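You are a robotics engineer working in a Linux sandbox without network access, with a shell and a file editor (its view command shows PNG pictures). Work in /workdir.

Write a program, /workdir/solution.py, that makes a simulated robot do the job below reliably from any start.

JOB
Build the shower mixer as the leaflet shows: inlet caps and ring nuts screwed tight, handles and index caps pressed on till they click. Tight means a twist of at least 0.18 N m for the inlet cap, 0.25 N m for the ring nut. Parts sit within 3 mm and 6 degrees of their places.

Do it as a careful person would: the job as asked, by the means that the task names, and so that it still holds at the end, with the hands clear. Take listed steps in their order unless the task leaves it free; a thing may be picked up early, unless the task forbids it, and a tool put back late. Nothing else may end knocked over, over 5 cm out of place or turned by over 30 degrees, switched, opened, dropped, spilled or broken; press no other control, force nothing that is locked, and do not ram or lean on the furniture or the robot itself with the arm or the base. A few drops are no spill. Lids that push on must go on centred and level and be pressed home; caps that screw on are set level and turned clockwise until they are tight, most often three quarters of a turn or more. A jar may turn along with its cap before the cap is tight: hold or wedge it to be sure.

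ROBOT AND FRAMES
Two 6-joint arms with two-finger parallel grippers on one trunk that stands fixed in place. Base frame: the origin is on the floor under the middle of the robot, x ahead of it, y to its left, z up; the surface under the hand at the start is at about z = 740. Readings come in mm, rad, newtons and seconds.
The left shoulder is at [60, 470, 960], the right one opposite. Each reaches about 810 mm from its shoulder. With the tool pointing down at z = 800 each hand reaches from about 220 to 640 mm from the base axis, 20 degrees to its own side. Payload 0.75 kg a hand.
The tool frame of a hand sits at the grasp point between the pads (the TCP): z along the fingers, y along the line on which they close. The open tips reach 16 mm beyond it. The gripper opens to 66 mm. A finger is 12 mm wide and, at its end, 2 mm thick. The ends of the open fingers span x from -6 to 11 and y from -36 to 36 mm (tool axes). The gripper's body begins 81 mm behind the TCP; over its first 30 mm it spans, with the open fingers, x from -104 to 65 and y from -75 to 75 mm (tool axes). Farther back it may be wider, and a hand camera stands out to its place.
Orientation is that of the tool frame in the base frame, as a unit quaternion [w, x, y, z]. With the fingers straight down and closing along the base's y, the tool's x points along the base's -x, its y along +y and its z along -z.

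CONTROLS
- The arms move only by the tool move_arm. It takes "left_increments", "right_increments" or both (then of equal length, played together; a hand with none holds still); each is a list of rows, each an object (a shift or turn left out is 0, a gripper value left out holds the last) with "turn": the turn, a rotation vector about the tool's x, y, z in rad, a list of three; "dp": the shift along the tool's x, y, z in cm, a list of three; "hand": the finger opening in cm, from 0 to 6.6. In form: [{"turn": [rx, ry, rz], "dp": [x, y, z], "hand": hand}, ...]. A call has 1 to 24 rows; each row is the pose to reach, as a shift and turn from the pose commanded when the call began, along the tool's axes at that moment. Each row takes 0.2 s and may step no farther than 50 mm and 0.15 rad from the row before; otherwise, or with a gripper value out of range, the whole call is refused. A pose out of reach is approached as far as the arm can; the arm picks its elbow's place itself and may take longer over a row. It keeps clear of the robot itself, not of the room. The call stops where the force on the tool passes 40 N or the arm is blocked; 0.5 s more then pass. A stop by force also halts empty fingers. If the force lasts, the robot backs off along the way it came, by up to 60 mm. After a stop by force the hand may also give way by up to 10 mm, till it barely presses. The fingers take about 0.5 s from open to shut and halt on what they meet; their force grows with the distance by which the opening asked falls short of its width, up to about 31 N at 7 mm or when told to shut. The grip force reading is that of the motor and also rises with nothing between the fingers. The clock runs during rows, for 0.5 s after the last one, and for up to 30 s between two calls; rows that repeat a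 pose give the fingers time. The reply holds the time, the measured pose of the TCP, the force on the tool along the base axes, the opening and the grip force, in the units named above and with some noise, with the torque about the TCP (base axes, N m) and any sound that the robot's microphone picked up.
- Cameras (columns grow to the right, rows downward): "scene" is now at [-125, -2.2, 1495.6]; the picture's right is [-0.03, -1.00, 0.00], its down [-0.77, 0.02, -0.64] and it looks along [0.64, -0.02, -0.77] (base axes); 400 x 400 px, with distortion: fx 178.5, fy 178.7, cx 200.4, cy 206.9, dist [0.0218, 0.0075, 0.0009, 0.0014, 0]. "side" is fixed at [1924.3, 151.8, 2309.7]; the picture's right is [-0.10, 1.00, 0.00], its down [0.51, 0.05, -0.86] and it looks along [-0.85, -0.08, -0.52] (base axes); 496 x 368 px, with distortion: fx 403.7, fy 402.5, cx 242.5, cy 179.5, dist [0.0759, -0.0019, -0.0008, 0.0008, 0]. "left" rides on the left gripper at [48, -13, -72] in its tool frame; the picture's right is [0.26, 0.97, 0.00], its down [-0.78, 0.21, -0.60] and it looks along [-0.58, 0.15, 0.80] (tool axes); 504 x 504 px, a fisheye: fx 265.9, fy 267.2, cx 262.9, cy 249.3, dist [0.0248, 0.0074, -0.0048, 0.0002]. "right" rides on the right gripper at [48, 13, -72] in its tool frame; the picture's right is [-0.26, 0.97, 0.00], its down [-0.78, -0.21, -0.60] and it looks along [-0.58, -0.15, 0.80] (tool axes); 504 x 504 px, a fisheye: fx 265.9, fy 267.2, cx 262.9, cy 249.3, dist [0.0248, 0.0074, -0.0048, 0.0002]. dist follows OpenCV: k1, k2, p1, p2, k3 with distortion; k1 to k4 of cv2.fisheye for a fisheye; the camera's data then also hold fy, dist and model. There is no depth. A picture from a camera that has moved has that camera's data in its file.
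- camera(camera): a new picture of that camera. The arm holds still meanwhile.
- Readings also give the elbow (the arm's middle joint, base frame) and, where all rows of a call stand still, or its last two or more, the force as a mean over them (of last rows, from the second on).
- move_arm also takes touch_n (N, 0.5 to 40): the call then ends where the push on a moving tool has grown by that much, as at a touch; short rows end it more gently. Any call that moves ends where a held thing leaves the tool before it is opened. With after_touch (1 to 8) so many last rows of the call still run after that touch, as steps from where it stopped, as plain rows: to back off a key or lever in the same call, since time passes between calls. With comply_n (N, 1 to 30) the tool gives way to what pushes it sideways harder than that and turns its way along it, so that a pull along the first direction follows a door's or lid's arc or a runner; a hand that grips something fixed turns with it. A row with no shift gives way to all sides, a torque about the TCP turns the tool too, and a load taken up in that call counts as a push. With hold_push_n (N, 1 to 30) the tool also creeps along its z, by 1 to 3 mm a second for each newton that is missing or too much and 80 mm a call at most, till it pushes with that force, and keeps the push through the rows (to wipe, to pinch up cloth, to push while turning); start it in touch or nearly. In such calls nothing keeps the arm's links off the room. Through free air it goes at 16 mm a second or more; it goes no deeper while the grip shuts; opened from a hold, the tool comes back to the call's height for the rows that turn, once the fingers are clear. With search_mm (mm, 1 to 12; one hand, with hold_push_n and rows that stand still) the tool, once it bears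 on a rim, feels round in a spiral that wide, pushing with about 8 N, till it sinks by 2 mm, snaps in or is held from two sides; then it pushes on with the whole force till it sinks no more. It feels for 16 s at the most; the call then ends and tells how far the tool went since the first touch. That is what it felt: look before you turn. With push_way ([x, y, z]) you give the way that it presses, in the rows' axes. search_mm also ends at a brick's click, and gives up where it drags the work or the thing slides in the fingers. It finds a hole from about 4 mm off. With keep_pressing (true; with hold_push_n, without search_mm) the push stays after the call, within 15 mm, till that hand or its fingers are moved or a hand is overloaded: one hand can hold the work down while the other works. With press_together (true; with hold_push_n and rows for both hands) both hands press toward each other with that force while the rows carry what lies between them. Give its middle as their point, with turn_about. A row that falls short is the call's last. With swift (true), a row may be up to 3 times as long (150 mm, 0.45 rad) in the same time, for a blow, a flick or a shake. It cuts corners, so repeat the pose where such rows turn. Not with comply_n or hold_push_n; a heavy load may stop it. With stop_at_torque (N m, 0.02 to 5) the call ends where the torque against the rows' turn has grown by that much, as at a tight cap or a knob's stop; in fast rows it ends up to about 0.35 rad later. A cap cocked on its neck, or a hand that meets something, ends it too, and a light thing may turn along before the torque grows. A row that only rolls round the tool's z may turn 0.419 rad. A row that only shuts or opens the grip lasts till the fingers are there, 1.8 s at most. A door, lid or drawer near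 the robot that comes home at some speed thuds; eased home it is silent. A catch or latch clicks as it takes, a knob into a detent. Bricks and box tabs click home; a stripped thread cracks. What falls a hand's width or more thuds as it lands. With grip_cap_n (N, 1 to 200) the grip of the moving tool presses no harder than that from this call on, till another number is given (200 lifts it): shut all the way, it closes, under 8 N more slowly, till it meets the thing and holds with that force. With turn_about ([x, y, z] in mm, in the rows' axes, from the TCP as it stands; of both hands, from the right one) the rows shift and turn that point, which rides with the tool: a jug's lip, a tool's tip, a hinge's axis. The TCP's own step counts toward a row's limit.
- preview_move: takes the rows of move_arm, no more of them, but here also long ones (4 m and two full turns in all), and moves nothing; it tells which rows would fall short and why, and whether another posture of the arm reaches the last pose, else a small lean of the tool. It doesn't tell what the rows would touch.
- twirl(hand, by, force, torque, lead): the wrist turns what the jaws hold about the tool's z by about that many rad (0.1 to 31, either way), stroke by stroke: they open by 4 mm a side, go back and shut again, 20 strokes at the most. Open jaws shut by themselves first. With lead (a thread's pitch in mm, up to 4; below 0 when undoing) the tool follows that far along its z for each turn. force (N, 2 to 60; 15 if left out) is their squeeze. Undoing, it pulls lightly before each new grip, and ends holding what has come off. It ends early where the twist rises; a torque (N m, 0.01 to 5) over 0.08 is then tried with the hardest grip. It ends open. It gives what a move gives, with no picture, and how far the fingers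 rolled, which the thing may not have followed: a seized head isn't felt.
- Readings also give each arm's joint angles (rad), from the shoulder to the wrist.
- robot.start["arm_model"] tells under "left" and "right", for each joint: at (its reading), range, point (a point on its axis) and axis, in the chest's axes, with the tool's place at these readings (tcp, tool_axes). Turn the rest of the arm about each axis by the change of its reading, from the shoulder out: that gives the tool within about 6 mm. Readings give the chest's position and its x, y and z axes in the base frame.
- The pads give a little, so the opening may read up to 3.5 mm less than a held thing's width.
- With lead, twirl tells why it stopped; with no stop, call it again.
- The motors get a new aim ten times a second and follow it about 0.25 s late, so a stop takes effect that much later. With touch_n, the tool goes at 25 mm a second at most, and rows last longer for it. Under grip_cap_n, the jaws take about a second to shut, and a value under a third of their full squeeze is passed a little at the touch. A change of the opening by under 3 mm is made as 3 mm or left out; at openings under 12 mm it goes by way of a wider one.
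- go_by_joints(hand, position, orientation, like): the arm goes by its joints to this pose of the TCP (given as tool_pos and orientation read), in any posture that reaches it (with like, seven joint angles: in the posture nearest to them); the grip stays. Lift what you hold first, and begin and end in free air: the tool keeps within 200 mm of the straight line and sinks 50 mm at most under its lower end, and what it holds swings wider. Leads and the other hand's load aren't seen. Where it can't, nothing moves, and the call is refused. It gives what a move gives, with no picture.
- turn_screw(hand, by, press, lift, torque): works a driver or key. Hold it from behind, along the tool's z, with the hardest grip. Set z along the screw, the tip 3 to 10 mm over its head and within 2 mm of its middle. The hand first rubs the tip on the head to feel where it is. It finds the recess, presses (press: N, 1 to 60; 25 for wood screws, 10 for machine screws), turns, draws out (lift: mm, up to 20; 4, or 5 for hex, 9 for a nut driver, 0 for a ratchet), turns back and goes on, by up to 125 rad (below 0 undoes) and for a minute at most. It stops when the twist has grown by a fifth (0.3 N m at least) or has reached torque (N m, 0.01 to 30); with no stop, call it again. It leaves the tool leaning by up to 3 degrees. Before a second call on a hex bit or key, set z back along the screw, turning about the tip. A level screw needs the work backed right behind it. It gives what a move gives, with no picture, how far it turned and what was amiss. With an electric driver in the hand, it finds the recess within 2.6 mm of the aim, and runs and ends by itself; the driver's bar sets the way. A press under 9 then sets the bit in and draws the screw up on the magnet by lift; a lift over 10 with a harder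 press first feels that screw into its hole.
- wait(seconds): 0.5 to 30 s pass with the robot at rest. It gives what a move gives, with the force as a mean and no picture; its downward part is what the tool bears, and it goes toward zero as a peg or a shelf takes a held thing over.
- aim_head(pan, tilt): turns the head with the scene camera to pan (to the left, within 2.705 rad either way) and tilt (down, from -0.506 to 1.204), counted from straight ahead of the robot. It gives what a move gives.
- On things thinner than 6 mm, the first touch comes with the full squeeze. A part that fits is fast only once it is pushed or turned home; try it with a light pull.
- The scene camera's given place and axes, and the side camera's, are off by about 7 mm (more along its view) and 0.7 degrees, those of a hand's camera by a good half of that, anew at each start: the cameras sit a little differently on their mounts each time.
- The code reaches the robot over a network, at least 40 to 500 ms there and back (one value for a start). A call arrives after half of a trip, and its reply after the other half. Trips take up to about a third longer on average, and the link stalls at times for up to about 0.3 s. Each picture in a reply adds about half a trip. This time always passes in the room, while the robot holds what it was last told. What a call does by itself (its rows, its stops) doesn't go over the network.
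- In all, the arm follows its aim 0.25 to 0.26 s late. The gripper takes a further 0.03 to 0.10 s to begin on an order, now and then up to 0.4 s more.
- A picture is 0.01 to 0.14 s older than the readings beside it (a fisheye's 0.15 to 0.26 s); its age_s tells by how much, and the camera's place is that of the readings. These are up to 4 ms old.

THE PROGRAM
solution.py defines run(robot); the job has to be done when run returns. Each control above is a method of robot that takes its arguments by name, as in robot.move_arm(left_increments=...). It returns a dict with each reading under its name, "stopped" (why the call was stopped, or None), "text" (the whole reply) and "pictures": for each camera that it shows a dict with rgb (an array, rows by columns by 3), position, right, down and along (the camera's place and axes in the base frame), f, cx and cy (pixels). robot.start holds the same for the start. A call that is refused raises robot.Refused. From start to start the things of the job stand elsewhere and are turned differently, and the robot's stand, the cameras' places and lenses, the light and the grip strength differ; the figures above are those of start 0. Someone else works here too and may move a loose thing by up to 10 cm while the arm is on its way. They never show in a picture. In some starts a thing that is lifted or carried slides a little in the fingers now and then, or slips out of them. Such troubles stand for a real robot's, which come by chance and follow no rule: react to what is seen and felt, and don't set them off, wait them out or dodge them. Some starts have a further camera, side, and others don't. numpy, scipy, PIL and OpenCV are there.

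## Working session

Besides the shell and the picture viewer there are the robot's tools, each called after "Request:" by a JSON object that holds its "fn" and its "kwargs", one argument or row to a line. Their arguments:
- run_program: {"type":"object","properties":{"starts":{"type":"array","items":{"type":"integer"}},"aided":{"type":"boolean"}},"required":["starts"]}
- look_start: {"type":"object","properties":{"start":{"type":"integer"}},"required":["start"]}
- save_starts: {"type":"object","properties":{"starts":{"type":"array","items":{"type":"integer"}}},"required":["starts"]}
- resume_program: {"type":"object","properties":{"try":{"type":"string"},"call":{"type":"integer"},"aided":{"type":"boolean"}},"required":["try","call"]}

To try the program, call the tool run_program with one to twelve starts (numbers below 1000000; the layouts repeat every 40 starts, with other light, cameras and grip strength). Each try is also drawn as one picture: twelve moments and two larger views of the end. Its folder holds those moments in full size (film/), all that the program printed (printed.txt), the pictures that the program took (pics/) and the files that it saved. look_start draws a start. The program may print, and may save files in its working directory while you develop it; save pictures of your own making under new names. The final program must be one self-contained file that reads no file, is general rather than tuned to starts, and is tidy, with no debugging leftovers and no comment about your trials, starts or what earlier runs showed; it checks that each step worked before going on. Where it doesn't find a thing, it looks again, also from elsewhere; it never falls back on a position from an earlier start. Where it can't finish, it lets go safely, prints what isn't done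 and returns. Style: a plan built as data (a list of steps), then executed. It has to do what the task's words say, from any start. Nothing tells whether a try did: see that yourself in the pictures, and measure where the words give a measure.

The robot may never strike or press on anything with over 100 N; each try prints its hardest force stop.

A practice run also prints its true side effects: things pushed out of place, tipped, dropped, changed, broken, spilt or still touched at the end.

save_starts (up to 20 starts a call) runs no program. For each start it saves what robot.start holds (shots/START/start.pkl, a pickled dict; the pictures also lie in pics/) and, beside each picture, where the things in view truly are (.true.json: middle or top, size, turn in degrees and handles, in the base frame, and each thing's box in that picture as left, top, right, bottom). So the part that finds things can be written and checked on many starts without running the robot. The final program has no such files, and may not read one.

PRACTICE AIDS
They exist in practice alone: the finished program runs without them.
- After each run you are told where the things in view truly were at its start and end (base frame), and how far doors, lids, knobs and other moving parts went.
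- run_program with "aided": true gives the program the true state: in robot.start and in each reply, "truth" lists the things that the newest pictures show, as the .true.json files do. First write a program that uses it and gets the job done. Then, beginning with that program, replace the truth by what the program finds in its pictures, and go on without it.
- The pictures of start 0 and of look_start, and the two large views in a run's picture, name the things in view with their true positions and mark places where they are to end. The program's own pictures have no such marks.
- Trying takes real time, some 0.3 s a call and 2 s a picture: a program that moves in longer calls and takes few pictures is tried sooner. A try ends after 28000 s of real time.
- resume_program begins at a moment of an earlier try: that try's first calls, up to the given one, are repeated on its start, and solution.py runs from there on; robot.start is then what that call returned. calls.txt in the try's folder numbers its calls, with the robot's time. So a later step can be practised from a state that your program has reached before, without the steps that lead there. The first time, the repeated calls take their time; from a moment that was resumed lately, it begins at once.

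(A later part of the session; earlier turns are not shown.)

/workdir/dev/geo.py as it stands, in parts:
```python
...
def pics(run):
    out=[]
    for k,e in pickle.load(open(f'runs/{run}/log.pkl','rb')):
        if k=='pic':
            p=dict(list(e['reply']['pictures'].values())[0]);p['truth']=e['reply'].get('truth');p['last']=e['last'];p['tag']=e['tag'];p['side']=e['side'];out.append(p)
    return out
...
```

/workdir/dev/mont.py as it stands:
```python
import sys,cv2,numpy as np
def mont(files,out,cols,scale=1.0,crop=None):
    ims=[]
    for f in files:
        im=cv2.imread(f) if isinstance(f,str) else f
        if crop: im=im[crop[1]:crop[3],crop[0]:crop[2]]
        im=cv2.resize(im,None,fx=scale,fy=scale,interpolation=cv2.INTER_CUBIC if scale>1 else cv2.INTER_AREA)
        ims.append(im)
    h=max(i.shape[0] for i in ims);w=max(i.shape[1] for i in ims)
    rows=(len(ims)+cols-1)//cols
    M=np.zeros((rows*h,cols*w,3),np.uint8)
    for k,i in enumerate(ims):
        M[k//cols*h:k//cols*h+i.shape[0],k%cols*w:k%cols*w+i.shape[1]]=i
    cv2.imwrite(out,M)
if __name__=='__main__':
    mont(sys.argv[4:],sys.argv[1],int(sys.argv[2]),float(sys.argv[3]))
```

Request:
{"fn": "run_program", "kwargs": {
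  "starts": [0,1,4,12,22,34],
  "aided": true
}}

```text
start 0: the program ran to its end; ended at 286 s after 252 calls; force stops 0; side effects: none; picture: runs/007_start0/film.png
truly, at the start (base frame, mm): mixer body middle [488.0, 41.0, 769.0], turned -54.0 degrees; mesh strainer middle [460.0, 429.0, 755.0], turned -93.0 degrees; red cartridge middle [560.0, 350.0, 774.0], turned -161.0 degrees; chrome sleeve middle [545.0, -200.0, 762.0], turned -100.0 degrees; mesh strainer middle [457.0, 374.0, 755.0], turned -93.0 degrees; blue cartridge middle [510.0, 342.0, 774.0], turned -180.0 degrees; chrome sleeve middle [516.0, -362.0, 762.0], turned -100.0 degrees; cover plate middle [612.0, -295.0, 749.0], turned -100.0 degrees; inlet cap middle [454.0, 319.0, 754.0], turned -93.0 degrees; ring nut middle [618.0, 380.0, 752.0], turned -93.0 degrees; red handle middle [462.0, -228.0, 759.0], turned -100.0 degrees; red index cap middle [444.0, -166.0, 749.0], turned -100.0 degrees; inlet cap middle [451.0, 257.0, 754.0], turned -93.0 degrees; ring nut middle [613.0, 290.0, 752.0], turned -93.0 degrees; blue handle middle [447.0, -307.0, 759.0], turned -100.0 degrees; blue index cap middle [410.0, -359.0, 749.0], turned -100.0 degrees
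truly, at the end (base frame, mm): mixer body middle [488.0, 41.0, 769.0], turned -54.0 degrees; mesh strainer middle [460.0, 429.0, 755.0], turned -93.0 degrees; red cartridge middle [560.0, 350.0, 774.0], turned -161.0 degrees; chrome sleeve middle [545.0, -200.0, 762.0], turned -100.0 degrees; mesh strainer middle [457.0, 374.0, 755.0], turned -93.0 degrees; blue cartridge middle [510.0, 342.0, 774.0], turned -180.0 degrees; chrome sleeve middle [516.0, -362.0, 762.0], turned -100.0 degrees; cover plate middle [612.0, -295.0, 749.0], turned -100.0 degrees; inlet cap middle [454.0, 319.0, 754.0], turned -93.0 degrees; ring nut middle [618.0, 380.0, 752.0], turned -93.0 degrees; red handle middle [462.0, -228.0, 759.0], turned -100.0 degrees; red index cap middle [444.0, -166.0, 749.0], turned -100.0 degrees; inlet cap middle [451.0, 257.0, 754.0], turned -93.0 degrees; ring nut middle [613.0, 290.0, 752.0], turned -93.0 degrees; blue handle middle [447.0, -307.0, 759.0], turned -100.0 degrees; blue index cap middle [410.0, -359.0, 749.0], turned -100.0 degrees
posture reaches the last pose from here)', 'left hand would fall short': 'row 1 (row 1: the arm is stretched; short by 323.0 mm and 0.0 rad; no clear posture reaches the last pose from here)', 'truth': [{'name': 'mixer body', 'centre': [488.0, 41.0, 769.0], 'size': [176.0, 154.0, 58.0], 'yaw': -54.0, 'tilt': 0, 'foot_top_z': [740.0, 798.0]}, {'name': 'mesh strainer', 'centre': [460.0, 429.0, 755.0], 'size': [13.0, 13.0, 22.0], 'yaw': -93.0, 'tilt': 0, 'foot_top_z': [744.0, 766.0]}, {'name': 'red cartridge', 'centre': [560.0, 350.0, 774.0], 'size': [25.0, 25.0, 61.0], 'yaw': -161.0, 'tilt': 0, 'foot_top_z': [744.0, 805.0]}, {'name': 'chrome sleeve', 'centre': [545.0, -200.0, 762.0], 'size': [50.0, 50.0, 36.0], 'yaw':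 -100.0, 'tilt': 0, 'foot_top_z': [744.0, 780.0]}, {'name': 'mesh strainer', 'centre': [457.0, 374.0, 755.0], 'size': [13.0, 13.0, 22.0], 'yaw': -93.0, 'tilt': 0, 'foot_top_z': [744.0, 766.0]}, {'name': 'blue cartridge', 'centre': [510.0, 342.0, 774.0], 'size': [21.0, 21.0, 61.0], 'yaw': -180.0, 'tilt': 0, 'foot_top_z': [744.0, 805.0]}, {'name': 'chrome sleeve', 'centre': [516.0, -362.0, 762.0], 'size': [50.0, 50.0, 36.0], 'yaw': -100.0, 'tilt': 0, 'foot_top_z': [744.0, 780.0]}, {'name': 'cover plate', 'centre': [612.0, -295.0, 749.0], 'size': [152.0, 58.0, 10.0], 'yaw': -100.0, 'tilt': 0, 'foot_top_z': [744.0, 754.0]}, {'name': 'inlet cap', 'centre': [454.0, 319.0, 754.0], 'size': [28.0, 28.0, 21.0], 'yaw': -93.0, 'tilt': 0, 'foot_top_z': [744.0, 765.0]}, {'name': 'ring nut', 'centre': [618.0, 380.0, 752.0], 'size': [39.0, 39.0, 16.0], 'yaw': -93.0, 'tilt': 0, 'foot_top_z': [744.0, 760.0]}, {'name': 'red handle', 'centre': [462.0, -228.0, 759.0], 'size': [40.0, 40.0, 31.0], 'yaw': -100.0, 'tilt': 0, 'foot_top_z': [744.0, 775.0]}, {'name': 'red index cap', 'centre': [444.0, -166.0, 749.0], 'size': [24.0, 24.0, 11.0], 'yaw': -100.0, 'tilt': 0, 'foot_top_z': [744.0, 755.0]}, {'name': 'inlet cap', 'centre': [451.0, 257.0, 754.0], 'size': [28.0, 28.0, 21.0], 'yaw': -93.0, 'tilt': 0, 'foot_top_z': [744.0, 765.0]}, {'name': 'ring nut', 'centre': [613.0, 290.0, 752.0], 'size': [39.0, 39.0, 16.0], 'yaw': -93.0, 'tilt': 0, 'foot_top_z': [744.0, 760.0]}, {'name': 'blue handle', 'centre': [447.0, -307.0, 759.0], 'size': [40.0, 40.0, 31.0], 'yaw': -100.0, 'tilt': 0, 'foot_top_z': [744.0, 775.0]}, {'name': 'blue index cap', 'centre': [410.0, -359.0, 749.0], 'size': [24.0, 24.0, 11.0], 'yaw': -100.0, 'tilt': 0, 'foot_top_z': [744.0, 755.0]}], 'pictures': {}}

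start 1: the program ran to its end; ended at 290 s after 252 calls; force stops 0; side effects: none; picture: runs/007_start1/film.png
truly, at the start (base frame, mm): mixer body middle [455.0, 31.0, 769.0], turned 68.0 degrees; mesh strainer middle [460.0, 421.0, 755.0], turned -89.0 degrees; red cartridge middle [534.0, 349.0, 774.0], turned -138.0 degrees; chrome sleeve middle [551.0, -176.0, 762.0], turned -89.0 degrees; mesh strainer middle [461.0, 366.0, 755.0], turned -89.0 degrees; blue cartridge middle [543.0, 304.0, 774.0], turned 70.0 degrees; chrome sleeve middle [554.0, -340.0, 762.0], turned -89.0 degrees; cover plate middle [635.0, -257.0, 749.0], turned -89.0 degrees; inlet cap middle [462.0, 311.0, 754.0], turned -89.0 degrees; ring nut middle [621.0, 385.0, 752.0], turned -89.0 degrees; red handle middle [475.0, -219.0, 759.0], turned -89.0 degrees; red index cap middle [446.0, -162.0, 749.0], turned -89.0 degrees; inlet cap middle [464.0, 249.0, 754.0], turned -89.0 degrees; ring nut middle [623.0, 295.0, 752.0], turned -89.0 degrees; blue handle middle [476.0, -299.0, 759.0], turned -89.0 degrees; blue index cap middle [449.0, -358.0, 749.0], turned -89.0 degrees
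truly, at the end (base frame, mm): mixer body middle [455.0, 31.0, 769.0], turned 68.0 degrees; mesh strainer middle [460.0, 421.0, 755.0], turned -89.0 degrees; red cartridge middle [534.0, 349.0, 774.0], turned -138.0 degrees; chrome sleeve middle [551.0, -176.0, 762.0], turned -89.0 degrees; mesh strainer middle [461.0, 366.0, 755.0], turned -89.0 degrees; blue cartridge middle [543.0, 304.0, 774.0], turned 70.0 degrees; chrome sleeve middle [554.0, -340.0, 762.0], turned -89.0 degrees; cover plate middle [635.0, -257.0, 749.0], turned -89.0 degrees; inlet cap middle [462.0, 311.0, 754.0], turned -89.0 degrees; ring nut middle [621.0, 385.0, 752.0], turned -89.0 degrees; red handle middle [475.0, -219.0, 759.0], turned -89.0 degrees; inlet cap middle [464.0, 249.0, 754.0], turned -89.0 degrees; ring nut middle [623.0, 295.0, 752.0], turned -89.0 degrees; blue handle middle [476.0, -299.0, 759.0], turned -89.0 degrees; blue index cap middle [449.0, -358.0, 749.0], turned -89.0 degrees; cartridge tray middle [547.0, 338.0, 746.0], turned -89.0 degrees
 no clear posture reaches the last pose from here)', 'left hand would fall short': 'row 1 (row 1: the arm is stretched; short by 352.0 mm and 0.0 rad; no clear posture reaches the last pose from here)', 'truth': [{'name': 'mixer body', 'centre': [455.0, 31.0, 769.0], 'size': [176.0, 154.0, 58.0], 'yaw': 68.0, 'tilt': 0, 'foot_top_z': [740.0, 798.0]}, {'name': 'mesh strainer', 'centre': [460.0, 421.0, 755.0], 'size': [13.0, 13.0, 22.0], 'yaw': -89.0, 'tilt': 0, 'foot_top_z': [744.0, 766.0]}, {'name': 'red cartridge', 'centre': [534.0, 349.0, 774.0], 'size': [25.0, 25.0, 61.0], 'yaw': -138.0, 'tilt': 0, 'foot_top_z': [744.0, 805.0]}, {'name': 'chrome sleeve', 'centre': [551.0, -176.0, 762.0], 'size': [50.0, 50.0, 36.0], 'yaw':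 -89.0, 'tilt': 0, 'foot_top_z': [744.0, 780.0]}, {'name': 'mesh strainer', 'centre': [461.0, 366.0, 755.0], 'size': [13.0, 13.0, 22.0], 'yaw': -89.0, 'tilt': 0, 'foot_top_z': [744.0, 766.0]}, {'name': 'blue cartridge', 'centre': [543.0, 304.0, 774.0], 'size': [21.0, 21.0, 61.0], 'yaw': 70.0, 'tilt': 0, 'foot_top_z': [744.0, 805.0]}, {'name': 'chrome sleeve', 'centre': [554.0, -340.0, 762.0], 'size': [50.0, 50.0, 36.0], 'yaw': -89.0, 'tilt': 0, 'foot_top_z': [744.0, 780.0]}, {'name': 'cover plate', 'centre': [635.0, -257.0, 749.0], 'size': [152.0, 58.0, 10.0], 'yaw': -89.0, 'tilt': 0, 'foot_top_z': [744.0, 754.0]}, {'name': 'inlet cap', 'centre': [462.0, 311.0, 754.0], 'size': [28.0, 28.0, 21.0], 'yaw': -89.0, 'tilt': 0, 'foot_top_z': [744.0, 765.0]}, {'name': 'ring nut', 'centre': [621.0, 385.0, 752.0], 'size': [39.0, 39.0, 16.0], 'yaw': -89.0, 'tilt': 0, 'foot_top_z': [744.0, 760.0]}, {'name': 'red handle', 'centre': [475.0, -219.0, 759.0], 'size': [40.0, 40.0, 31.0], 'yaw': -89.0, 'tilt': 0, 'foot_top_z': [744.0, 775.0]}, {'name': 'red index cap', 'centre': [446.0, -162.0, 749.0], 'size': [24.0, 24.0, 11.0], 'yaw': -89.0, 'tilt': 0, 'foot_top_z': [744.0, 755.0]}, {'name': 'inlet cap', 'centre': [464.0, 249.0, 754.0], 'size': [28.0, 28.0, 21.0], 'yaw': -89.0, 'tilt': 0, 'foot_top_z': [744.0, 765.0]}, {'name': 'ring nut', 'centre': [623.0, 295.0, 752.0], 'size': [39.0, 39.0, 16.0], 'yaw': -89.0, 'tilt': 0, 'foot_top_z': [744.0, 760.0]}, {'name': 'blue handle', 'centre': [476.0, -299.0, 759.0], 'size': [40.0, 40.0, 31.0], 'yaw': -89.0, 'tilt': 0, 'foot_top_z': [744.0, 775.0]}, {'name': 'blue index cap', 'centre': [449.0, -358.0, 749.0], 'size': [24.0, 24.0, 11.0], 'yaw': -89.0, 'tilt': 0, 'foot_top_z': [744.0, 755.0]}], 'pictures': {}}

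start 4: the program ran to its end; ended at 303 s after 252 calls; force stops 0; side effects: none; picture: runs/007_start4/film.png
truly, at the start (base frame, mm): mixer body middle [494.0, 4.0, 769.0], turned -2.0 degrees; mesh strainer middle [466.0, 414.0, 755.0], turned -90.0 degrees; red cartridge middle [567.0, 327.0, 774.0], turned -44.0 degrees; chrome sleeve middle [542.0, -207.0, 762.0], turned -87.0 degrees; mesh strainer middle [466.0, 359.0, 755.0], turned -90.0 degrees; blue cartridge middle [534.0, 373.0, 774.0], turned -35.0 degrees; chrome sleeve middle [551.0, -371.0, 762.0], turned -87.0 degrees; cover plate middle [630.0, -284.0, 749.0], turned -87.0 degrees; inlet cap middle [466.0, 304.0, 754.0], turned -90.0 degrees; ring nut middle [626.0, 374.0, 752.0], turned -90.0 degrees; red handle middle [468.0, -253.0, 759.0], turned -87.0 degrees; red index cap middle [436.0, -197.0, 749.0], turned -87.0 degrees; inlet cap middle [465.0, 242.0, 754.0], turned -90.0 degrees; ring nut middle [626.0, 284.0, 752.0], turned -90.0 degrees; blue handle middle [472.0, -333.0, 759.0], turned -87.0 degrees; blue index cap middle [448.0, -393.0, 749.0], turned -87.0 degrees
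truly, at the end (base frame, mm): mixer body middle [494.0, 4.0, 769.0], turned -2.0 degrees; mesh strainer middle [466.0, 414.0, 755.0], turned -90.0 degrees; red cartridge middle [567.0, 327.0, 774.0], turned -44.0 degrees; chrome sleeve middle [542.0, -207.0, 762.0], turned -87.0 degrees; mesh strainer middle [466.0, 359.0, 755.0], turned -90.0 degrees; blue cartridge middle [534.0, 373.0, 774.0], turned -35.0 degrees; chrome sleeve middle [551.0, -371.0, 762.0], turned -87.0 degrees; cover plate middle [630.0, -284.0, 749.0], turned -87.0 degrees; inlet cap middle [466.0, 304.0, 754.0], turned -90.0 degrees; ring nut middle [626.0, 374.0, 752.0], turned -90.0 degrees; red handle middle [468.0, -253.0, 759.0], turned -87.0 degrees; red index cap middle [436.0, -197.0, 749.0], turned -87.0 degrees; inlet cap middle [465.0, 242.0, 754.0], turned -90.0 degrees; ring nut middle [626.0, 284.0, 752.0], turned -90.0 degrees; blue handle middle [472.0, -333.0, 759.0], turned -87.0 degrees; blue index cap middle [448.0, -393.0, 749.0], turned -87.0 degrees
; no clear posture reaches the last pose from here)', 'left hand would fall short': 'row 1 (row 1: the arm is stretched; short by 366.0 mm and 0.0 rad; no clear posture reaches the last pose from here)', 'truth': [{'name': 'mixer body', 'centre': [494.0, 4.0, 769.0], 'size': [176.0, 154.0, 58.0], 'yaw': -2.0, 'tilt': 0, 'foot_top_z': [740.0, 798.0]}, {'name': 'mesh strainer', 'centre': [466.0, 414.0, 755.0], 'size': [13.0, 13.0, 22.0], 'yaw': -90.0, 'tilt': 0, 'foot_top_z': [744.0, 766.0]}, {'name': 'red cartridge', 'centre': [567.0, 327.0, 774.0], 'size': [25.0, 25.0, 61.0], 'yaw': -44.0, 'tilt': 0, 'foot_top_z': [744.0, 805.0]}, {'name': 'chrome sleeve', 'centre': [542.0, -207.0, 762.0], 'size': [50.0, 50.0, 36.0], 'yaw':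 -87.0, 'tilt': 0, 'foot_top_z': [744.0, 780.0]}, {'name': 'mesh strainer', 'centre': [466.0, 359.0, 755.0], 'size': [13.0, 13.0, 22.0], 'yaw': -90.0, 'tilt': 0, 'foot_top_z': [744.0, 766.0]}, {'name': 'blue cartridge', 'centre': [534.0, 373.0, 774.0], 'size': [21.0, 21.0, 61.0], 'yaw': -35.0, 'tilt': 0, 'foot_top_z': [744.0, 805.0]}, {'name': 'chrome sleeve', 'centre': [551.0, -371.0, 762.0], 'size': [50.0, 50.0, 36.0], 'yaw': -87.0, 'tilt': 0, 'foot_top_z': [744.0, 780.0]}, {'name': 'cover plate', 'centre': [630.0, -284.0, 749.0], 'size': [152.0, 58.0, 10.0], 'yaw': -87.0, 'tilt': 0, 'foot_top_z': [744.0, 754.0]}, {'name': 'inlet cap', 'centre': [466.0, 304.0, 754.0], 'size': [28.0, 28.0, 21.0], 'yaw': -90.0, 'tilt': 0, 'foot_top_z': [744.0, 765.0]}, {'name': 'ring nut', 'centre': [626.0, 374.0, 752.0], 'size': [39.0, 39.0, 16.0], 'yaw': -90.0, 'tilt': 0, 'foot_top_z': [744.0, 760.0]}, {'name': 'red handle', 'centre': [468.0, -253.0, 759.0], 'size': [40.0, 40.0, 31.0], 'yaw': -87.0, 'tilt': 0, 'foot_top_z': [744.0, 775.0]}, {'name': 'red index cap', 'centre': [436.0, -197.0, 749.0], 'size': [24.0, 24.0, 11.0], 'yaw': -87.0, 'tilt': 0, 'foot_top_z': [744.0, 755.0]}, {'name': 'inlet cap', 'centre': [465.0, 242.0, 754.0], 'size': [28.0, 28.0, 21.0], 'yaw': -90.0, 'tilt': 0, 'foot_top_z': [744.0, 765.0]}, {'name': 'ring nut', 'centre': [626.0, 284.0, 752.0], 'size': [39.0, 39.0, 16.0], 'yaw': -90.0, 'tilt': 0, 'foot_top_z': [744.0, 760.0]}, {'name': 'blue handle', 'centre': [472.0, -333.0, 759.0], 'size': [40.0, 40.0, 31.0], 'yaw': -87.0, 'tilt': 0, 'foot_top_z': [744.0, 775.0]}, {'name': 'blue index cap', 'centre': [448.0, -393.0, 749.0], 'size': [24.0, 24.0, 11.0], 'yaw': -87.0, 'tilt': 0, 'foot_top_z': [744.0, 755.0]}], 'pictures': {}}

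start 12: the program ran to its end; ended at 341 s after 252 calls; force stops 0; side effects: none; picture: runs/007_start12/film.png
truly, at the start (base frame, mm): mixer body middle [487.0, -1.0, 769.0], turned 111.0 degrees; mesh strainer middle [464.0, 373.0, 755.0], turned -94.0 degrees; red cartridge middle [502.0, 232.0, 774.0], turned 180.0 degrees; chrome sleeve middle [547.0, -221.0, 762.0], turned -90.0 degrees; mesh strainer middle [461.0, 318.0, 755.0], turned -94.0 degrees; blue cartridge middle [559.0, 241.0, 774.0], turned -3.0 degrees; chrome sleeve middle [547.0, -385.0, 762.0], turned -90.0 degrees; cover plate middle [630.0, -303.0, 749.0], turned -90.0 degrees; inlet cap middle [457.0, 263.0, 754.0], turned -94.0 degrees; ring nut middle [621.0, 322.0, 752.0], turned -94.0 degrees; red handle middle [470.0, -263.0, 759.0], turned -90.0 degrees; red index cap middle [442.0, -205.0, 749.0], turned -90.0 degrees; inlet cap middle [452.0, 201.0, 754.0], turned -94.0 degrees; ring nut middle [615.0, 232.0, 752.0], turned -94.0 degrees; blue handle middle [470.0, -343.0, 759.0], turned -90.0 degrees; blue index cap middle [442.0, -401.0, 749.0], turned -90.0 degrees
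truly, at the end (base frame, mm): mixer body middle [487.0, -1.0, 769.0], turned 111.0 degrees; mesh strainer middle [464.0, 373.0, 755.0], turned -94.0 degrees; red cartridge middle [502.0, 232.0, 774.0], turned 180.0 degrees; chrome sleeve middle [547.0, -221.0, 762.0], turned -90.0 degrees; mesh strainer middle [461.0, 318.0, 755.0], turned -94.0 degrees; blue cartridge middle [559.0, 241.0, 774.0], turned -3.0 degrees; chrome sleeve middle [547.0, -385.0, 762.0], turned -90.0 degrees; cover plate middle [630.0, -303.0, 749.0], turned -90.0 degrees; inlet cap middle [457.0, 263.0, 754.0], turned -94.0 degrees; ring nut middle [621.0, 322.0, 752.0], turned -94.0 degrees; red handle middle [470.0, -263.0, 759.0], turned -90.0 degrees; red index cap middle [442.0, -205.0, 749.0], turned -90.0 degrees; inlet cap middle [452.0, 201.0, 754.0], turned -94.0 degrees; ring nut middle [615.0, 232.0, 752.0], turned -94.0 degrees; blue handle middle [470.0, -343.0, 759.0], turned -90.0 degrees; blue index cap middle [442.0, -401.0, 749.0], turned -90.0 degrees
 no clear posture reaches the last pose from here)', 'left hand would fall short': 'row 1 (row 1: the arm is stretched; short by 374.0 mm and 0.0 rad; no clear posture reaches the last pose from here)', 'truth': [{'name': 'mixer body', 'centre': [487.0, -1.0, 769.0], 'size': [176.0, 154.0, 58.0], 'yaw': 111.0, 'tilt': 0, 'foot_top_z': [740.0, 798.0]}, {'name': 'mesh strainer', 'centre': [464.0, 373.0, 755.0], 'size': [13.0, 13.0, 22.0], 'yaw': -94.0, 'tilt': 0, 'foot_top_z': [744.0, 766.0]}, {'name': 'red cartridge', 'centre': [502.0, 232.0, 774.0], 'size': [25.0, 25.0, 61.0], 'yaw': 180.0, 'tilt': 0, 'foot_top_z': [744.0, 805.0]}, {'name': 'chrome sleeve', 'centre': [547.0, -221.0, 762.0], 'size': [50.0, 50.0, 36.0], 'yaw':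 -90.0, 'tilt': 0, 'foot_top_z': [744.0, 780.0]}, {'name': 'mesh strainer', 'centre': [461.0, 318.0, 755.0], 'size': [13.0, 13.0, 22.0], 'yaw': -94.0, 'tilt': 0, 'foot_top_z': [744.0, 766.0]}, {'name': 'blue cartridge', 'centre': [559.0, 241.0, 774.0], 'size': [21.0, 21.0, 61.0], 'yaw': -3.0, 'tilt': 0, 'foot_top_z': [744.0, 805.0]}, {'name': 'chrome sleeve', 'centre': [547.0, -385.0, 762.0], 'size': [50.0, 50.0, 36.0], 'yaw': -90.0, 'tilt': 0, 'foot_top_z': [744.0, 780.0]}, {'name': 'cover plate', 'centre': [630.0, -303.0, 749.0], 'size': [152.0, 58.0, 10.0], 'yaw': -90.0, 'tilt': 0, 'foot_top_z': [744.0, 754.0]}, {'name': 'inlet cap', 'centre': [457.0, 263.0, 754.0], 'size': [28.0, 28.0, 21.0], 'yaw': -94.0, 'tilt': 0, 'foot_top_z': [744.0, 765.0]}, {'name': 'ring nut', 'centre': [621.0, 322.0, 752.0], 'size': [39.0, 39.0, 16.0], 'yaw': -94.0, 'tilt': 0, 'foot_top_z': [744.0, 760.0]}, {'name': 'red handle', 'centre': [470.0, -263.0, 759.0], 'size': [40.0, 40.0, 31.0], 'yaw': -90.0, 'tilt': 0, 'foot_top_z': [744.0, 775.0]}, {'name': 'red index cap', 'centre': [442.0, -205.0, 749.0], 'size': [24.0, 24.0, 11.0], 'yaw': -90.0, 'tilt': 0, 'foot_top_z': [744.0, 755.0]}, {'name': 'inlet cap', 'centre': [452.0, 201.0, 754.0], 'size': [28.0, 28.0, 21.0], 'yaw': -94.0, 'tilt': 0, 'foot_top_z': [744.0, 765.0]}, {'name': 'ring nut', 'centre': [615.0, 232.0, 752.0], 'size': [39.0, 39.0, 16.0], 'yaw': -94.0, 'tilt': 0, 'foot_top_z': [744.0, 760.0]}, {'name': 'blue handle', 'centre': [470.0, -343.0, 759.0], 'size': [40.0, 40.0, 31.0], 'yaw': -90.0, 'tilt': 0, 'foot_top_z': [744.0, 775.0]}, {'name': 'blue index cap', 'centre': [442.0, -401.0, 749.0], 'size': [24.0, 24.0, 11.0], 'yaw': -90.0, 'tilt': 0, 'foot_top_z': [744.0, 755.0]}], 'pictures': {}}

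start 22: the program ran to its end; ended at 290 s after 252 calls; force stops 0; side effects: none; picture: runs/007_start22/film.png
truly, at the start (base frame, mm): mixer body middle [469.0, 40.0, 769.0], turned -30.0 degrees; red cartridge middle [509.0, 289.0, 774.0], turned -84.0 degrees; chrome sleeve middle [550.0, -173.0, 762.0], turned -100.0 degrees; blue cartridge middle [550.0, 332.0, 774.0], turned 40.0 degrees; chrome sleeve middle [521.0, -334.0, 762.0], turned -100.0 degrees; cover plate middle [617.0, -268.0, 749.0], turned -100.0 degrees; inlet cap middle [457.0, 313.0, 754.0], turned -89.0 degrees; ring nut middle [616.0, 385.0, 752.0], turned -89.0 degrees; red handle middle [467.0, -200.0, 759.0], turned -100.0 degrees; red index cap middle [449.0, -138.0, 749.0], turned -100.0 degrees; inlet cap middle [458.0, 251.0, 754.0], turned -89.0 degrees; ring nut middle [617.0, 295.0, 752.0], turned -89.0 degrees; blue handle middle [452.0, -279.0, 759.0], turned -100.0 degrees; blue index cap middle [414.0, -331.0, 749.0], turned -100.0 degrees; trim tray middle [530.0, -253.0, 746.0], turned -100.0 degrees; cartridge tray middle [541.0, 339.0, 746.0], turned -89.0 degrees
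truly, at the end (base frame, mm): mixer body middle [469.0, 40.0, 769.0], turned -30.0 degrees; mesh strainer middle [455.0, 423.0, 755.0], turned -89.0 degrees; red cartridge middle [509.0, 289.0, 774.0], turned -84.0 degrees; chrome sleeve middle [550.0, -173.0, 762.0], turned -100.0 degrees; mesh strainer middle [456.0, 368.0, 755.0], turned -89.0 degrees; blue cartridge middle [550.0, 332.0, 774.0], turned 40.0 degrees; chrome sleeve middle [521.0, -334.0, 762.0], turned -100.0 degrees; cover plate middle [617.0, -268.0, 749.0], turned -100.0 degrees; inlet cap middle [457.0, 313.0, 754.0], turned -89.0 degrees; ring nut middle [616.0, 385.0, 752.0], turned -89.0 degrees; red handle middle [467.0, -200.0, 759.0], turned -100.0 degrees; red index cap middle [449.0, -138.0, 749.0], turned -100.0 degrees; inlet cap middle [458.0, 251.0, 754.0], turned -89.0 degrees; ring nut middle [617.0, 295.0, 752.0], turned -89.0 degrees; blue handle middle [452.0, -279.0, 759.0], turned -100.0 degrees; blue index cap middle [414.0, -331.0, 749.0], turned -100.0 degrees
posture reaches the last pose from here)', 'left hand would fall short': 'row 1 (row 1: the arm is stretched; short by 339.0 mm and 0.0 rad; no clear posture reaches the last pose from here)', 'truth': [{'name': 'mixer body', 'centre': [469.0, 40.0, 769.0], 'size': [176.0, 154.0, 58.0], 'yaw': -30.0, 'tilt': 0, 'foot_top_z': [740.0, 798.0]}, {'name': 'red cartridge', 'centre': [509.0, 289.0, 774.0], 'size': [25.0, 25.0, 61.0], 'yaw': -84.0, 'tilt': 0, 'foot_top_z': [744.0, 805.0]}, {'name': 'chrome sleeve', 'centre': [550.0, -173.0, 762.0], 'size': [50.0, 50.0, 36.0], 'yaw': -100.0, 'tilt': 0, 'foot_top_z': [744.0, 780.0]}, {'name': 'blue cartridge', 'centre': [550.0, 332.0, 774.0], 'size': [21.0, 21.0, 61.0], 'yaw':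 40.0, 'tilt': 0, 'foot_top_z': [744.0, 805.0]}, {'name': 'chrome sleeve', 'centre': [521.0, -334.0, 762.0], 'size': [50.0, 50.0, 36.0], 'yaw': -100.0, 'tilt': 0, 'foot_top_z': [744.0, 780.0]}, {'name': 'cover plate', 'centre': [617.0, -268.0, 749.0], 'size': [152.0, 58.0, 10.0], 'yaw': -100.0, 'tilt': 0, 'foot_top_z': [744.0, 754.0]}, {'name': 'inlet cap', 'centre': [457.0, 313.0, 754.0], 'size': [28.0, 28.0, 21.0], 'yaw': -89.0, 'tilt': 0, 'foot_top_z': [744.0, 765.0]}, {'name': 'ring nut', 'centre': [616.0, 385.0, 752.0], 'size': [39.0, 39.0, 16.0], 'yaw': -89.0, 'tilt': 0, 'foot_top_z': [744.0, 760.0]}, {'name': 'red handle', 'centre': [467.0, -200.0, 759.0], 'size': [40.0, 40.0, 31.0], 'yaw': -100.0, 'tilt': 0, 'foot_top_z': [744.0, 775.0]}, {'name': 'red index cap', 'centre': [449.0, -138.0, 749.0], 'size': [24.0, 24.0, 11.0], 'yaw': -100.0, 'tilt': 0, 'foot_top_z': [744.0, 755.0]}, {'name': 'inlet cap', 'centre': [458.0, 251.0, 754.0], 'size': [28.0, 28.0, 21.0], 'yaw': -89.0, 'tilt': 0, 'foot_top_z': [744.0, 765.0]}, {'name': 'ring nut', 'centre': [617.0, 295.0, 752.0], 'size': [39.0, 39.0, 16.0], 'yaw': -89.0, 'tilt': 0, 'foot_top_z': [744.0, 760.0]}, {'name': 'blue handle', 'centre': [452.0, -279.0, 759.0], 'size': [40.0, 40.0, 31.0], 'yaw': -100.0, 'tilt': 0, 'foot_top_z': [744.0, 775.0]}, {'name': 'blue index cap', 'centre': [414.0, -331.0, 749.0], 'size': [24.0, 24.0, 11.0], 'yaw': -100.0, 'tilt': 0, 'foot_top_z': [744.0, 755.0]}, {'name': 'trim tray', 'centre': [530.0, -253.0, 746.0], 'size': [260.0, 270.0, 13.0], 'yaw': -100.0, 'tilt': 0, 'foot_top_z': [740.0, 753.0]}, {'name': 'cartridge tray', 'centre': [541.0, 339.0, 746.0], 'size': [260.0, 270.0, 13.0], 'yaw': -89.0, 'tilt': 0, 'foot_top_z': [740.0, 753.0]}], 'pictures': {}}

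start 34: the program ran to its end; ended at 289 s after 252 calls; force stops 0; side effects: none; picture: runs/007_start34/film.png
truly, at the start (base frame, mm): mixer body middle [458.0, 61.0, 769.0], turned -85.0 degrees; mesh strainer middle [458.0, 398.0, 755.0], turned -91.0 degrees; red cartridge middle [560.0, 326.0, 774.0], turned 4.0 degrees; chrome sleeve middle [557.0, -171.0, 762.0], turned -90.0 degrees; mesh strainer middle [457.0, 343.0, 755.0], turned -91.0 degrees; blue cartridge middle [519.0, 318.0, 774.0], turned 166.0 degrees; chrome sleeve middle [558.0, -335.0, 762.0], turned -90.0 degrees; cover plate middle [640.0, -252.0, 749.0], turned -90.0 degrees; inlet cap middle [455.0, 288.0, 754.0], turned -91.0 degrees; ring nut middle [617.0, 355.0, 752.0], turned -91.0 degrees; red handle middle [480.0, -213.0, 759.0], turned -90.0 degrees; red index cap middle [452.0, -155.0, 749.0], turned -90.0 degrees; inlet cap middle [454.0, 226.0, 754.0], turned -91.0 degrees; ring nut middle [615.0, 265.0, 752.0], turned -91.0 degrees; blue handle middle [481.0, -293.0, 759.0], turned -90.0 degrees; blue index cap middle [453.0, -351.0, 749.0], turned -90.0 degrees
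truly, at the end (base frame, mm): mixer body middle [458.0, 61.0, 769.0], turned -85.0 degrees; mesh strainer middle [458.0, 398.0, 755.0], turned -91.0 degrees; red cartridge middle [560.0, 326.0, 774.0], turned 4.0 degrees; chrome sleeve middle [557.0, -171.0, 762.0], turned -90.0 degrees; mesh strainer middle [457.0, 343.0, 755.0], turned -91.0 degrees; blue cartridge middle [519.0, 318.0, 774.0], turned 166.0 degrees; chrome sleeve middle [558.0, -335.0, 762.0], turned -90.0 degrees; cover plate middle [640.0, -252.0, 749.0], turned -90.0 degrees; inlet cap middle [455.0, 288.0, 754.0], turned -91.0 degrees; ring nut middle [617.0, 355.0, 752.0], turned -91.0 degrees; red handle middle [480.0, -213.0, 759.0], turned -90.0 degrees; red index cap middle [452.0, -155.0, 749.0], turned -90.0 degrees; inlet cap middle [454.0, 226.0, 754.0], turned -91.0 degrees; ring nut middle [615.0, 265.0, 752.0], turned -91.0 degrees; blue handle middle [481.0, -293.0, 759.0], turned -90.0 degrees; blue index cap middle [453.0, -351.0, 749.0], turned -90.0 degrees
; no clear posture reaches the last pose from here)', 'left hand would fall short': 'row 1 (row 1: the arm is stretched; short by 352.0 mm and 0.0 rad; no clear posture reaches the last pose from here)', 'truth': [{'name': 'mixer body', 'centre': [458.0, 61.0, 769.0], 'size': [176.0, 154.0, 58.0], 'yaw': -85.0, 'tilt': 0, 'foot_top_z': [740.0, 798.0]}, {'name': 'mesh strainer', 'centre': [458.0, 398.0, 755.0], 'size': [13.0, 13.0, 22.0], 'yaw': -91.0, 'tilt': 0, 'foot_top_z': [744.0, 766.0]}, {'name': 'red cartridge', 'centre': [560.0, 326.0, 774.0], 'size': [25.0, 25.0, 61.0], 'yaw': 4.0, 'tilt': 0, 'foot_top_z': [744.0, 805.0]}, {'name': 'chrome sleeve', 'centre': [557.0, -171.0, 762.0], 'size': [50.0, 50.0, 36.0], 'yaw':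 -90.0, 'tilt': 0, 'foot_top_z': [744.0, 780.0]}, {'name': 'mesh strainer', 'centre': [457.0, 343.0, 755.0], 'size': [13.0, 13.0, 22.0], 'yaw': -91.0, 'tilt': 0, 'foot_top_z': [744.0, 766.0]}, {'name': 'blue cartridge', 'centre': [519.0, 318.0, 774.0], 'size': [21.0, 21.0, 61.0], 'yaw': 166.0, 'tilt': 0, 'foot_top_z': [744.0, 805.0]}, {'name': 'chrome sleeve', 'centre': [558.0, -335.0, 762.0], 'size': [50.0, 50.0, 36.0], 'yaw': -90.0, 'tilt': 0, 'foot_top_z': [744.0, 780.0]}, {'name': 'cover plate', 'centre': [640.0, -252.0, 749.0], 'size': [152.0, 58.0, 10.0], 'yaw': -90.0, 'tilt': 0, 'foot_top_z': [744.0, 754.0]}, {'name': 'inlet cap', 'centre': [455.0, 288.0, 754.0], 'size': [28.0, 28.0, 21.0], 'yaw': -91.0, 'tilt': 0, 'foot_top_z': [744.0, 765.0]}, {'name': 'ring nut', 'centre': [617.0, 355.0, 752.0], 'size': [39.0, 39.0, 16.0], 'yaw': -91.0, 'tilt': 0, 'foot_top_z': [744.0, 760.0]}, {'name': 'red handle', 'centre': [480.0, -213.0, 759.0], 'size': [40.0, 40.0, 31.0], 'yaw': -90.0, 'tilt': 0, 'foot_top_z': [744.0, 775.0]}, {'name': 'red index cap', 'centre': [452.0, -155.0, 749.0], 'size': [24.0, 24.0, 11.0], 'yaw': -90.0, 'tilt': 0, 'foot_top_z': [744.0, 755.0]}, {'name': 'inlet cap', 'centre': [454.0, 226.0, 754.0], 'size': [28.0, 28.0, 21.0], 'yaw': -91.0, 'tilt': 0, 'foot_top_z': [744.0, 765.0]}, {'name': 'ring nut', 'centre': [615.0, 265.0, 752.0], 'size': [39.0, 39.0, 16.0], 'yaw': -91.0, 'tilt': 0, 'foot_top_z': [744.0, 760.0]}, {'name': 'blue handle', 'centre': [481.0, -293.0, 759.0], 'size': [40.0, 40.0, 31.0], 'yaw': -90.0, 'tilt': 0, 'foot_top_z': [744.0, 775.0]}, {'name': 'blue index cap', 'centre': [453.0, -351.0, 749.0], 'size': [24.0, 24.0, 11.0], 'yaw': -90.0, 'tilt': 0, 'foot_top_z': [744.0, 755.0]}], 'pictures': {}}
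```

```bash
cd /workdir; ls runs; d=$(ls -d runs/* | tail -1); head -40 $d/printed.txt|cut -c1-600
```

```text
002_start1
004_start0
005_start0
006_start0
007_start0
007_start1
007_start12
007_start22
007_start34
007_start4
{'stopped': None, 'text': 'every row is in reach', 'every row is in reach': '', 'truth': [{'name': 'mixer body', 'centre': [494.0, 4.0, 769.0], 'size': [176.0, 154.0, 58.0], 'yaw': -2.0, 'tilt': 0, 'foot_top_z': [740.0, 798.0]}, {'name': 'mesh strainer', 'centre': [466.0, 414.0, 755.0], 'size': [13.0, 13.0, 22.0], 'yaw': -90.0, 'tilt': 0, 'foot_top_z': [744.0, 766.0]}, {'name': 'red cartridge', 'centre': [567.0, 327.0, 774.0], 'size': [25.0, 25.0, 61.0], 'yaw': -44.0, 'tilt': 0, 'foot_top_z': [744.0, 805.0]}, {'name': 'chrome sleeve', 'centre': [542.0, -207.0, 762.0], 'size': [50.0, 50.0, 36.0
{'stopped': None, 'text': 'left hand would fall short: row 1 (row 1: the arm is stretched; short by 366.0 mm and 0.0 rad; no clear posture reaches the last pose from here)', 'left hand would fall short': 'row 1 (row 1: the arm is stretched; short by 366.0 mm and 0.0 rad; no clear posture reaches the last pose from here)', 'truth': [{'name': 'mixer body', 'centre': [494.0, 4.0, 769.0], 'size': [176.0, 154.0, 58.0], 'yaw': -2.0, 'tilt': 0, 'foot_top_z': [740.0, 798.0]}, {'name': 'mesh strainer', 'centre': [466.0, 414.0, 755.0], 'size': [13.0, 13.0, 22.0], 'yaw': -90.0, 'tilt': 0, 'foot_top_z': [
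```

```bash
cd /workdir && cat > dev/fr.py <<'E'
import pickle,numpy as np,sys
np.set_printoptions(suppress=True,linewidth=220,precision=0)
for run in ['007_start0','007_start22']:
    L=pickle.load(open(f'runs/{run}/log.pkl','rb'))
    for side in ['left','right']:
        for j in range(6):
            E=[e for k,e in L if k=='go' and e.get('joint')==j and e['side']==side]
            q0=E[-1]['qc'][j]
            if side=='left' and run=='007_start0' and j in (0,1):print('   cmd',np.array([(e['qc'][j]-q0)*1000 for e in E]))
            print(run,side,j,np.array([(e['q'][j]-q0)*1000 for e in E]))
E
python3 dev/fr.py; python3 -c "
import sys;sys.path.insert(0,'dev')
from geo import *
from mont import mont
P=pics('007_start0');F=[p for p in P if p['tag']=='fingers']
print([p['last'][p['side']+'_finger_gap'] for p in F])
mont([np.clip((p['rgb'][:,:,::-1]/255.)**0.6*255,0,255).astype(np.uint8) for p in [F[5],F[6],F[7],F[8],F[9],F[0]]],'dev/m.png',3,1.2)
"
```

```text
   cmd [40. 20. 10.  5.  0. -5. -0. 10. 20. 30.  0.]
007_start0 left 0 [34. 22. 14.  8.  3.  0.  0.  8. 19. 29.  7.]
   cmd [ 80.  60.  40.  30.  20.  10.   0. -10.   0.  10.  20.  30.  40.  50.   0.]
007_start0 left 1 [65. 70. 69. 65. 55. 42. 37. 23. 21. 21. 21. 21. 30. 42. 37.]
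007_start0 left 2 [67. 65. 44. 37. 32. 20.  6. -3. -3.  4. 23. 32. 35. 42. 16.]
007_start0 left 3 [34. 25.  9.  6.  2. -4. -1.  6. 18. 30.  2.]
007_start0 left 4 [36. 26. 13.  5.  3. -7. -2.  7. 13. 29.  7.]
007_start0 left 5 [36. 23. 19.  9.  5.  2.  2.  5. 21. 24.  2.]
007_start0 right 0 [36. 21. 12.  8.  3. -2. -2.  8. 17. 27.  1.]
007_start0 right 1 [69. 74. 74. 65. 56. 44. 34. 27. 27. 25. 25. 25. 27. 42. 42.]
007_start0 right 2 [70. 58. 42. 34. 20.  6.  2. -8. -8.  1.  8. 25. 37. 39. 11.]
007_start0 right 3 [30. 18.  4.  4. -1. -6. -6.  2. 11. 22.  1.]
007_start0 right 4 [33. 33. 20. 15.  5.  5.  3.  7. 20. 24.  7.]
007_start0 right 5 [35. 27. 18. 16.  6.  2.  2.  8. 15. 27.  4.]
007_start22 left 0 [36. 22. 12.  5.  1. -2. -2.  7. 19. 26.  1.]
007_start22 left 1 [69. 71. 71. 62. 57. 47. 36. 27. 26. 26. 26. 26. 26. 36. 33.]
007_start22 left 2 [68. 63. 49. 43. 35. 21. 14. -5. -5. -0. 14. 24. 33. 47. 14.]
007_start22 left 3 [32. 23. 15.  6.  4. -4. -4.  9. 18. 25.  2.]
007_start22 left 4 [30. 26. 18.  7. -1. -3. -3. -1. 14. 21.  7.]
007_start22 left 5 [37. 27.  9.  9.  4. -3. -3. -1. 13. 23. -1.]
007_start22 right 0 [36. 21. 15.  7.  3. -2. -2.  7. 19. 24.  5.]
007_start22 right 1 [67. 67. 67. 65. 53. 46. 34. 25. 21. 21. 21. 23. 25. 35. 32.]
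007_start22 right 2 [71. 69. 45. 31. 26. 14.  7. -4. -0.  5. 14. 29. 38. 47. 15.]
007_start22 right 3 [29. 22.  9.  9.  4. -8. -8.  2. 18. 23.  2.]
007_start22 right 4 [40. 22. 19. 12.  7. -0. -0. 10. 22. 22.  5.]
007_start22 right 5 [39. 30. 16. 11.  6. -1. -1.  9. 18. 28.  8.]
[66.0, 45.0, 25.0, 10.0, 0.0, 66.0, 45.0, 25.0, 10.0, 0.0]
```

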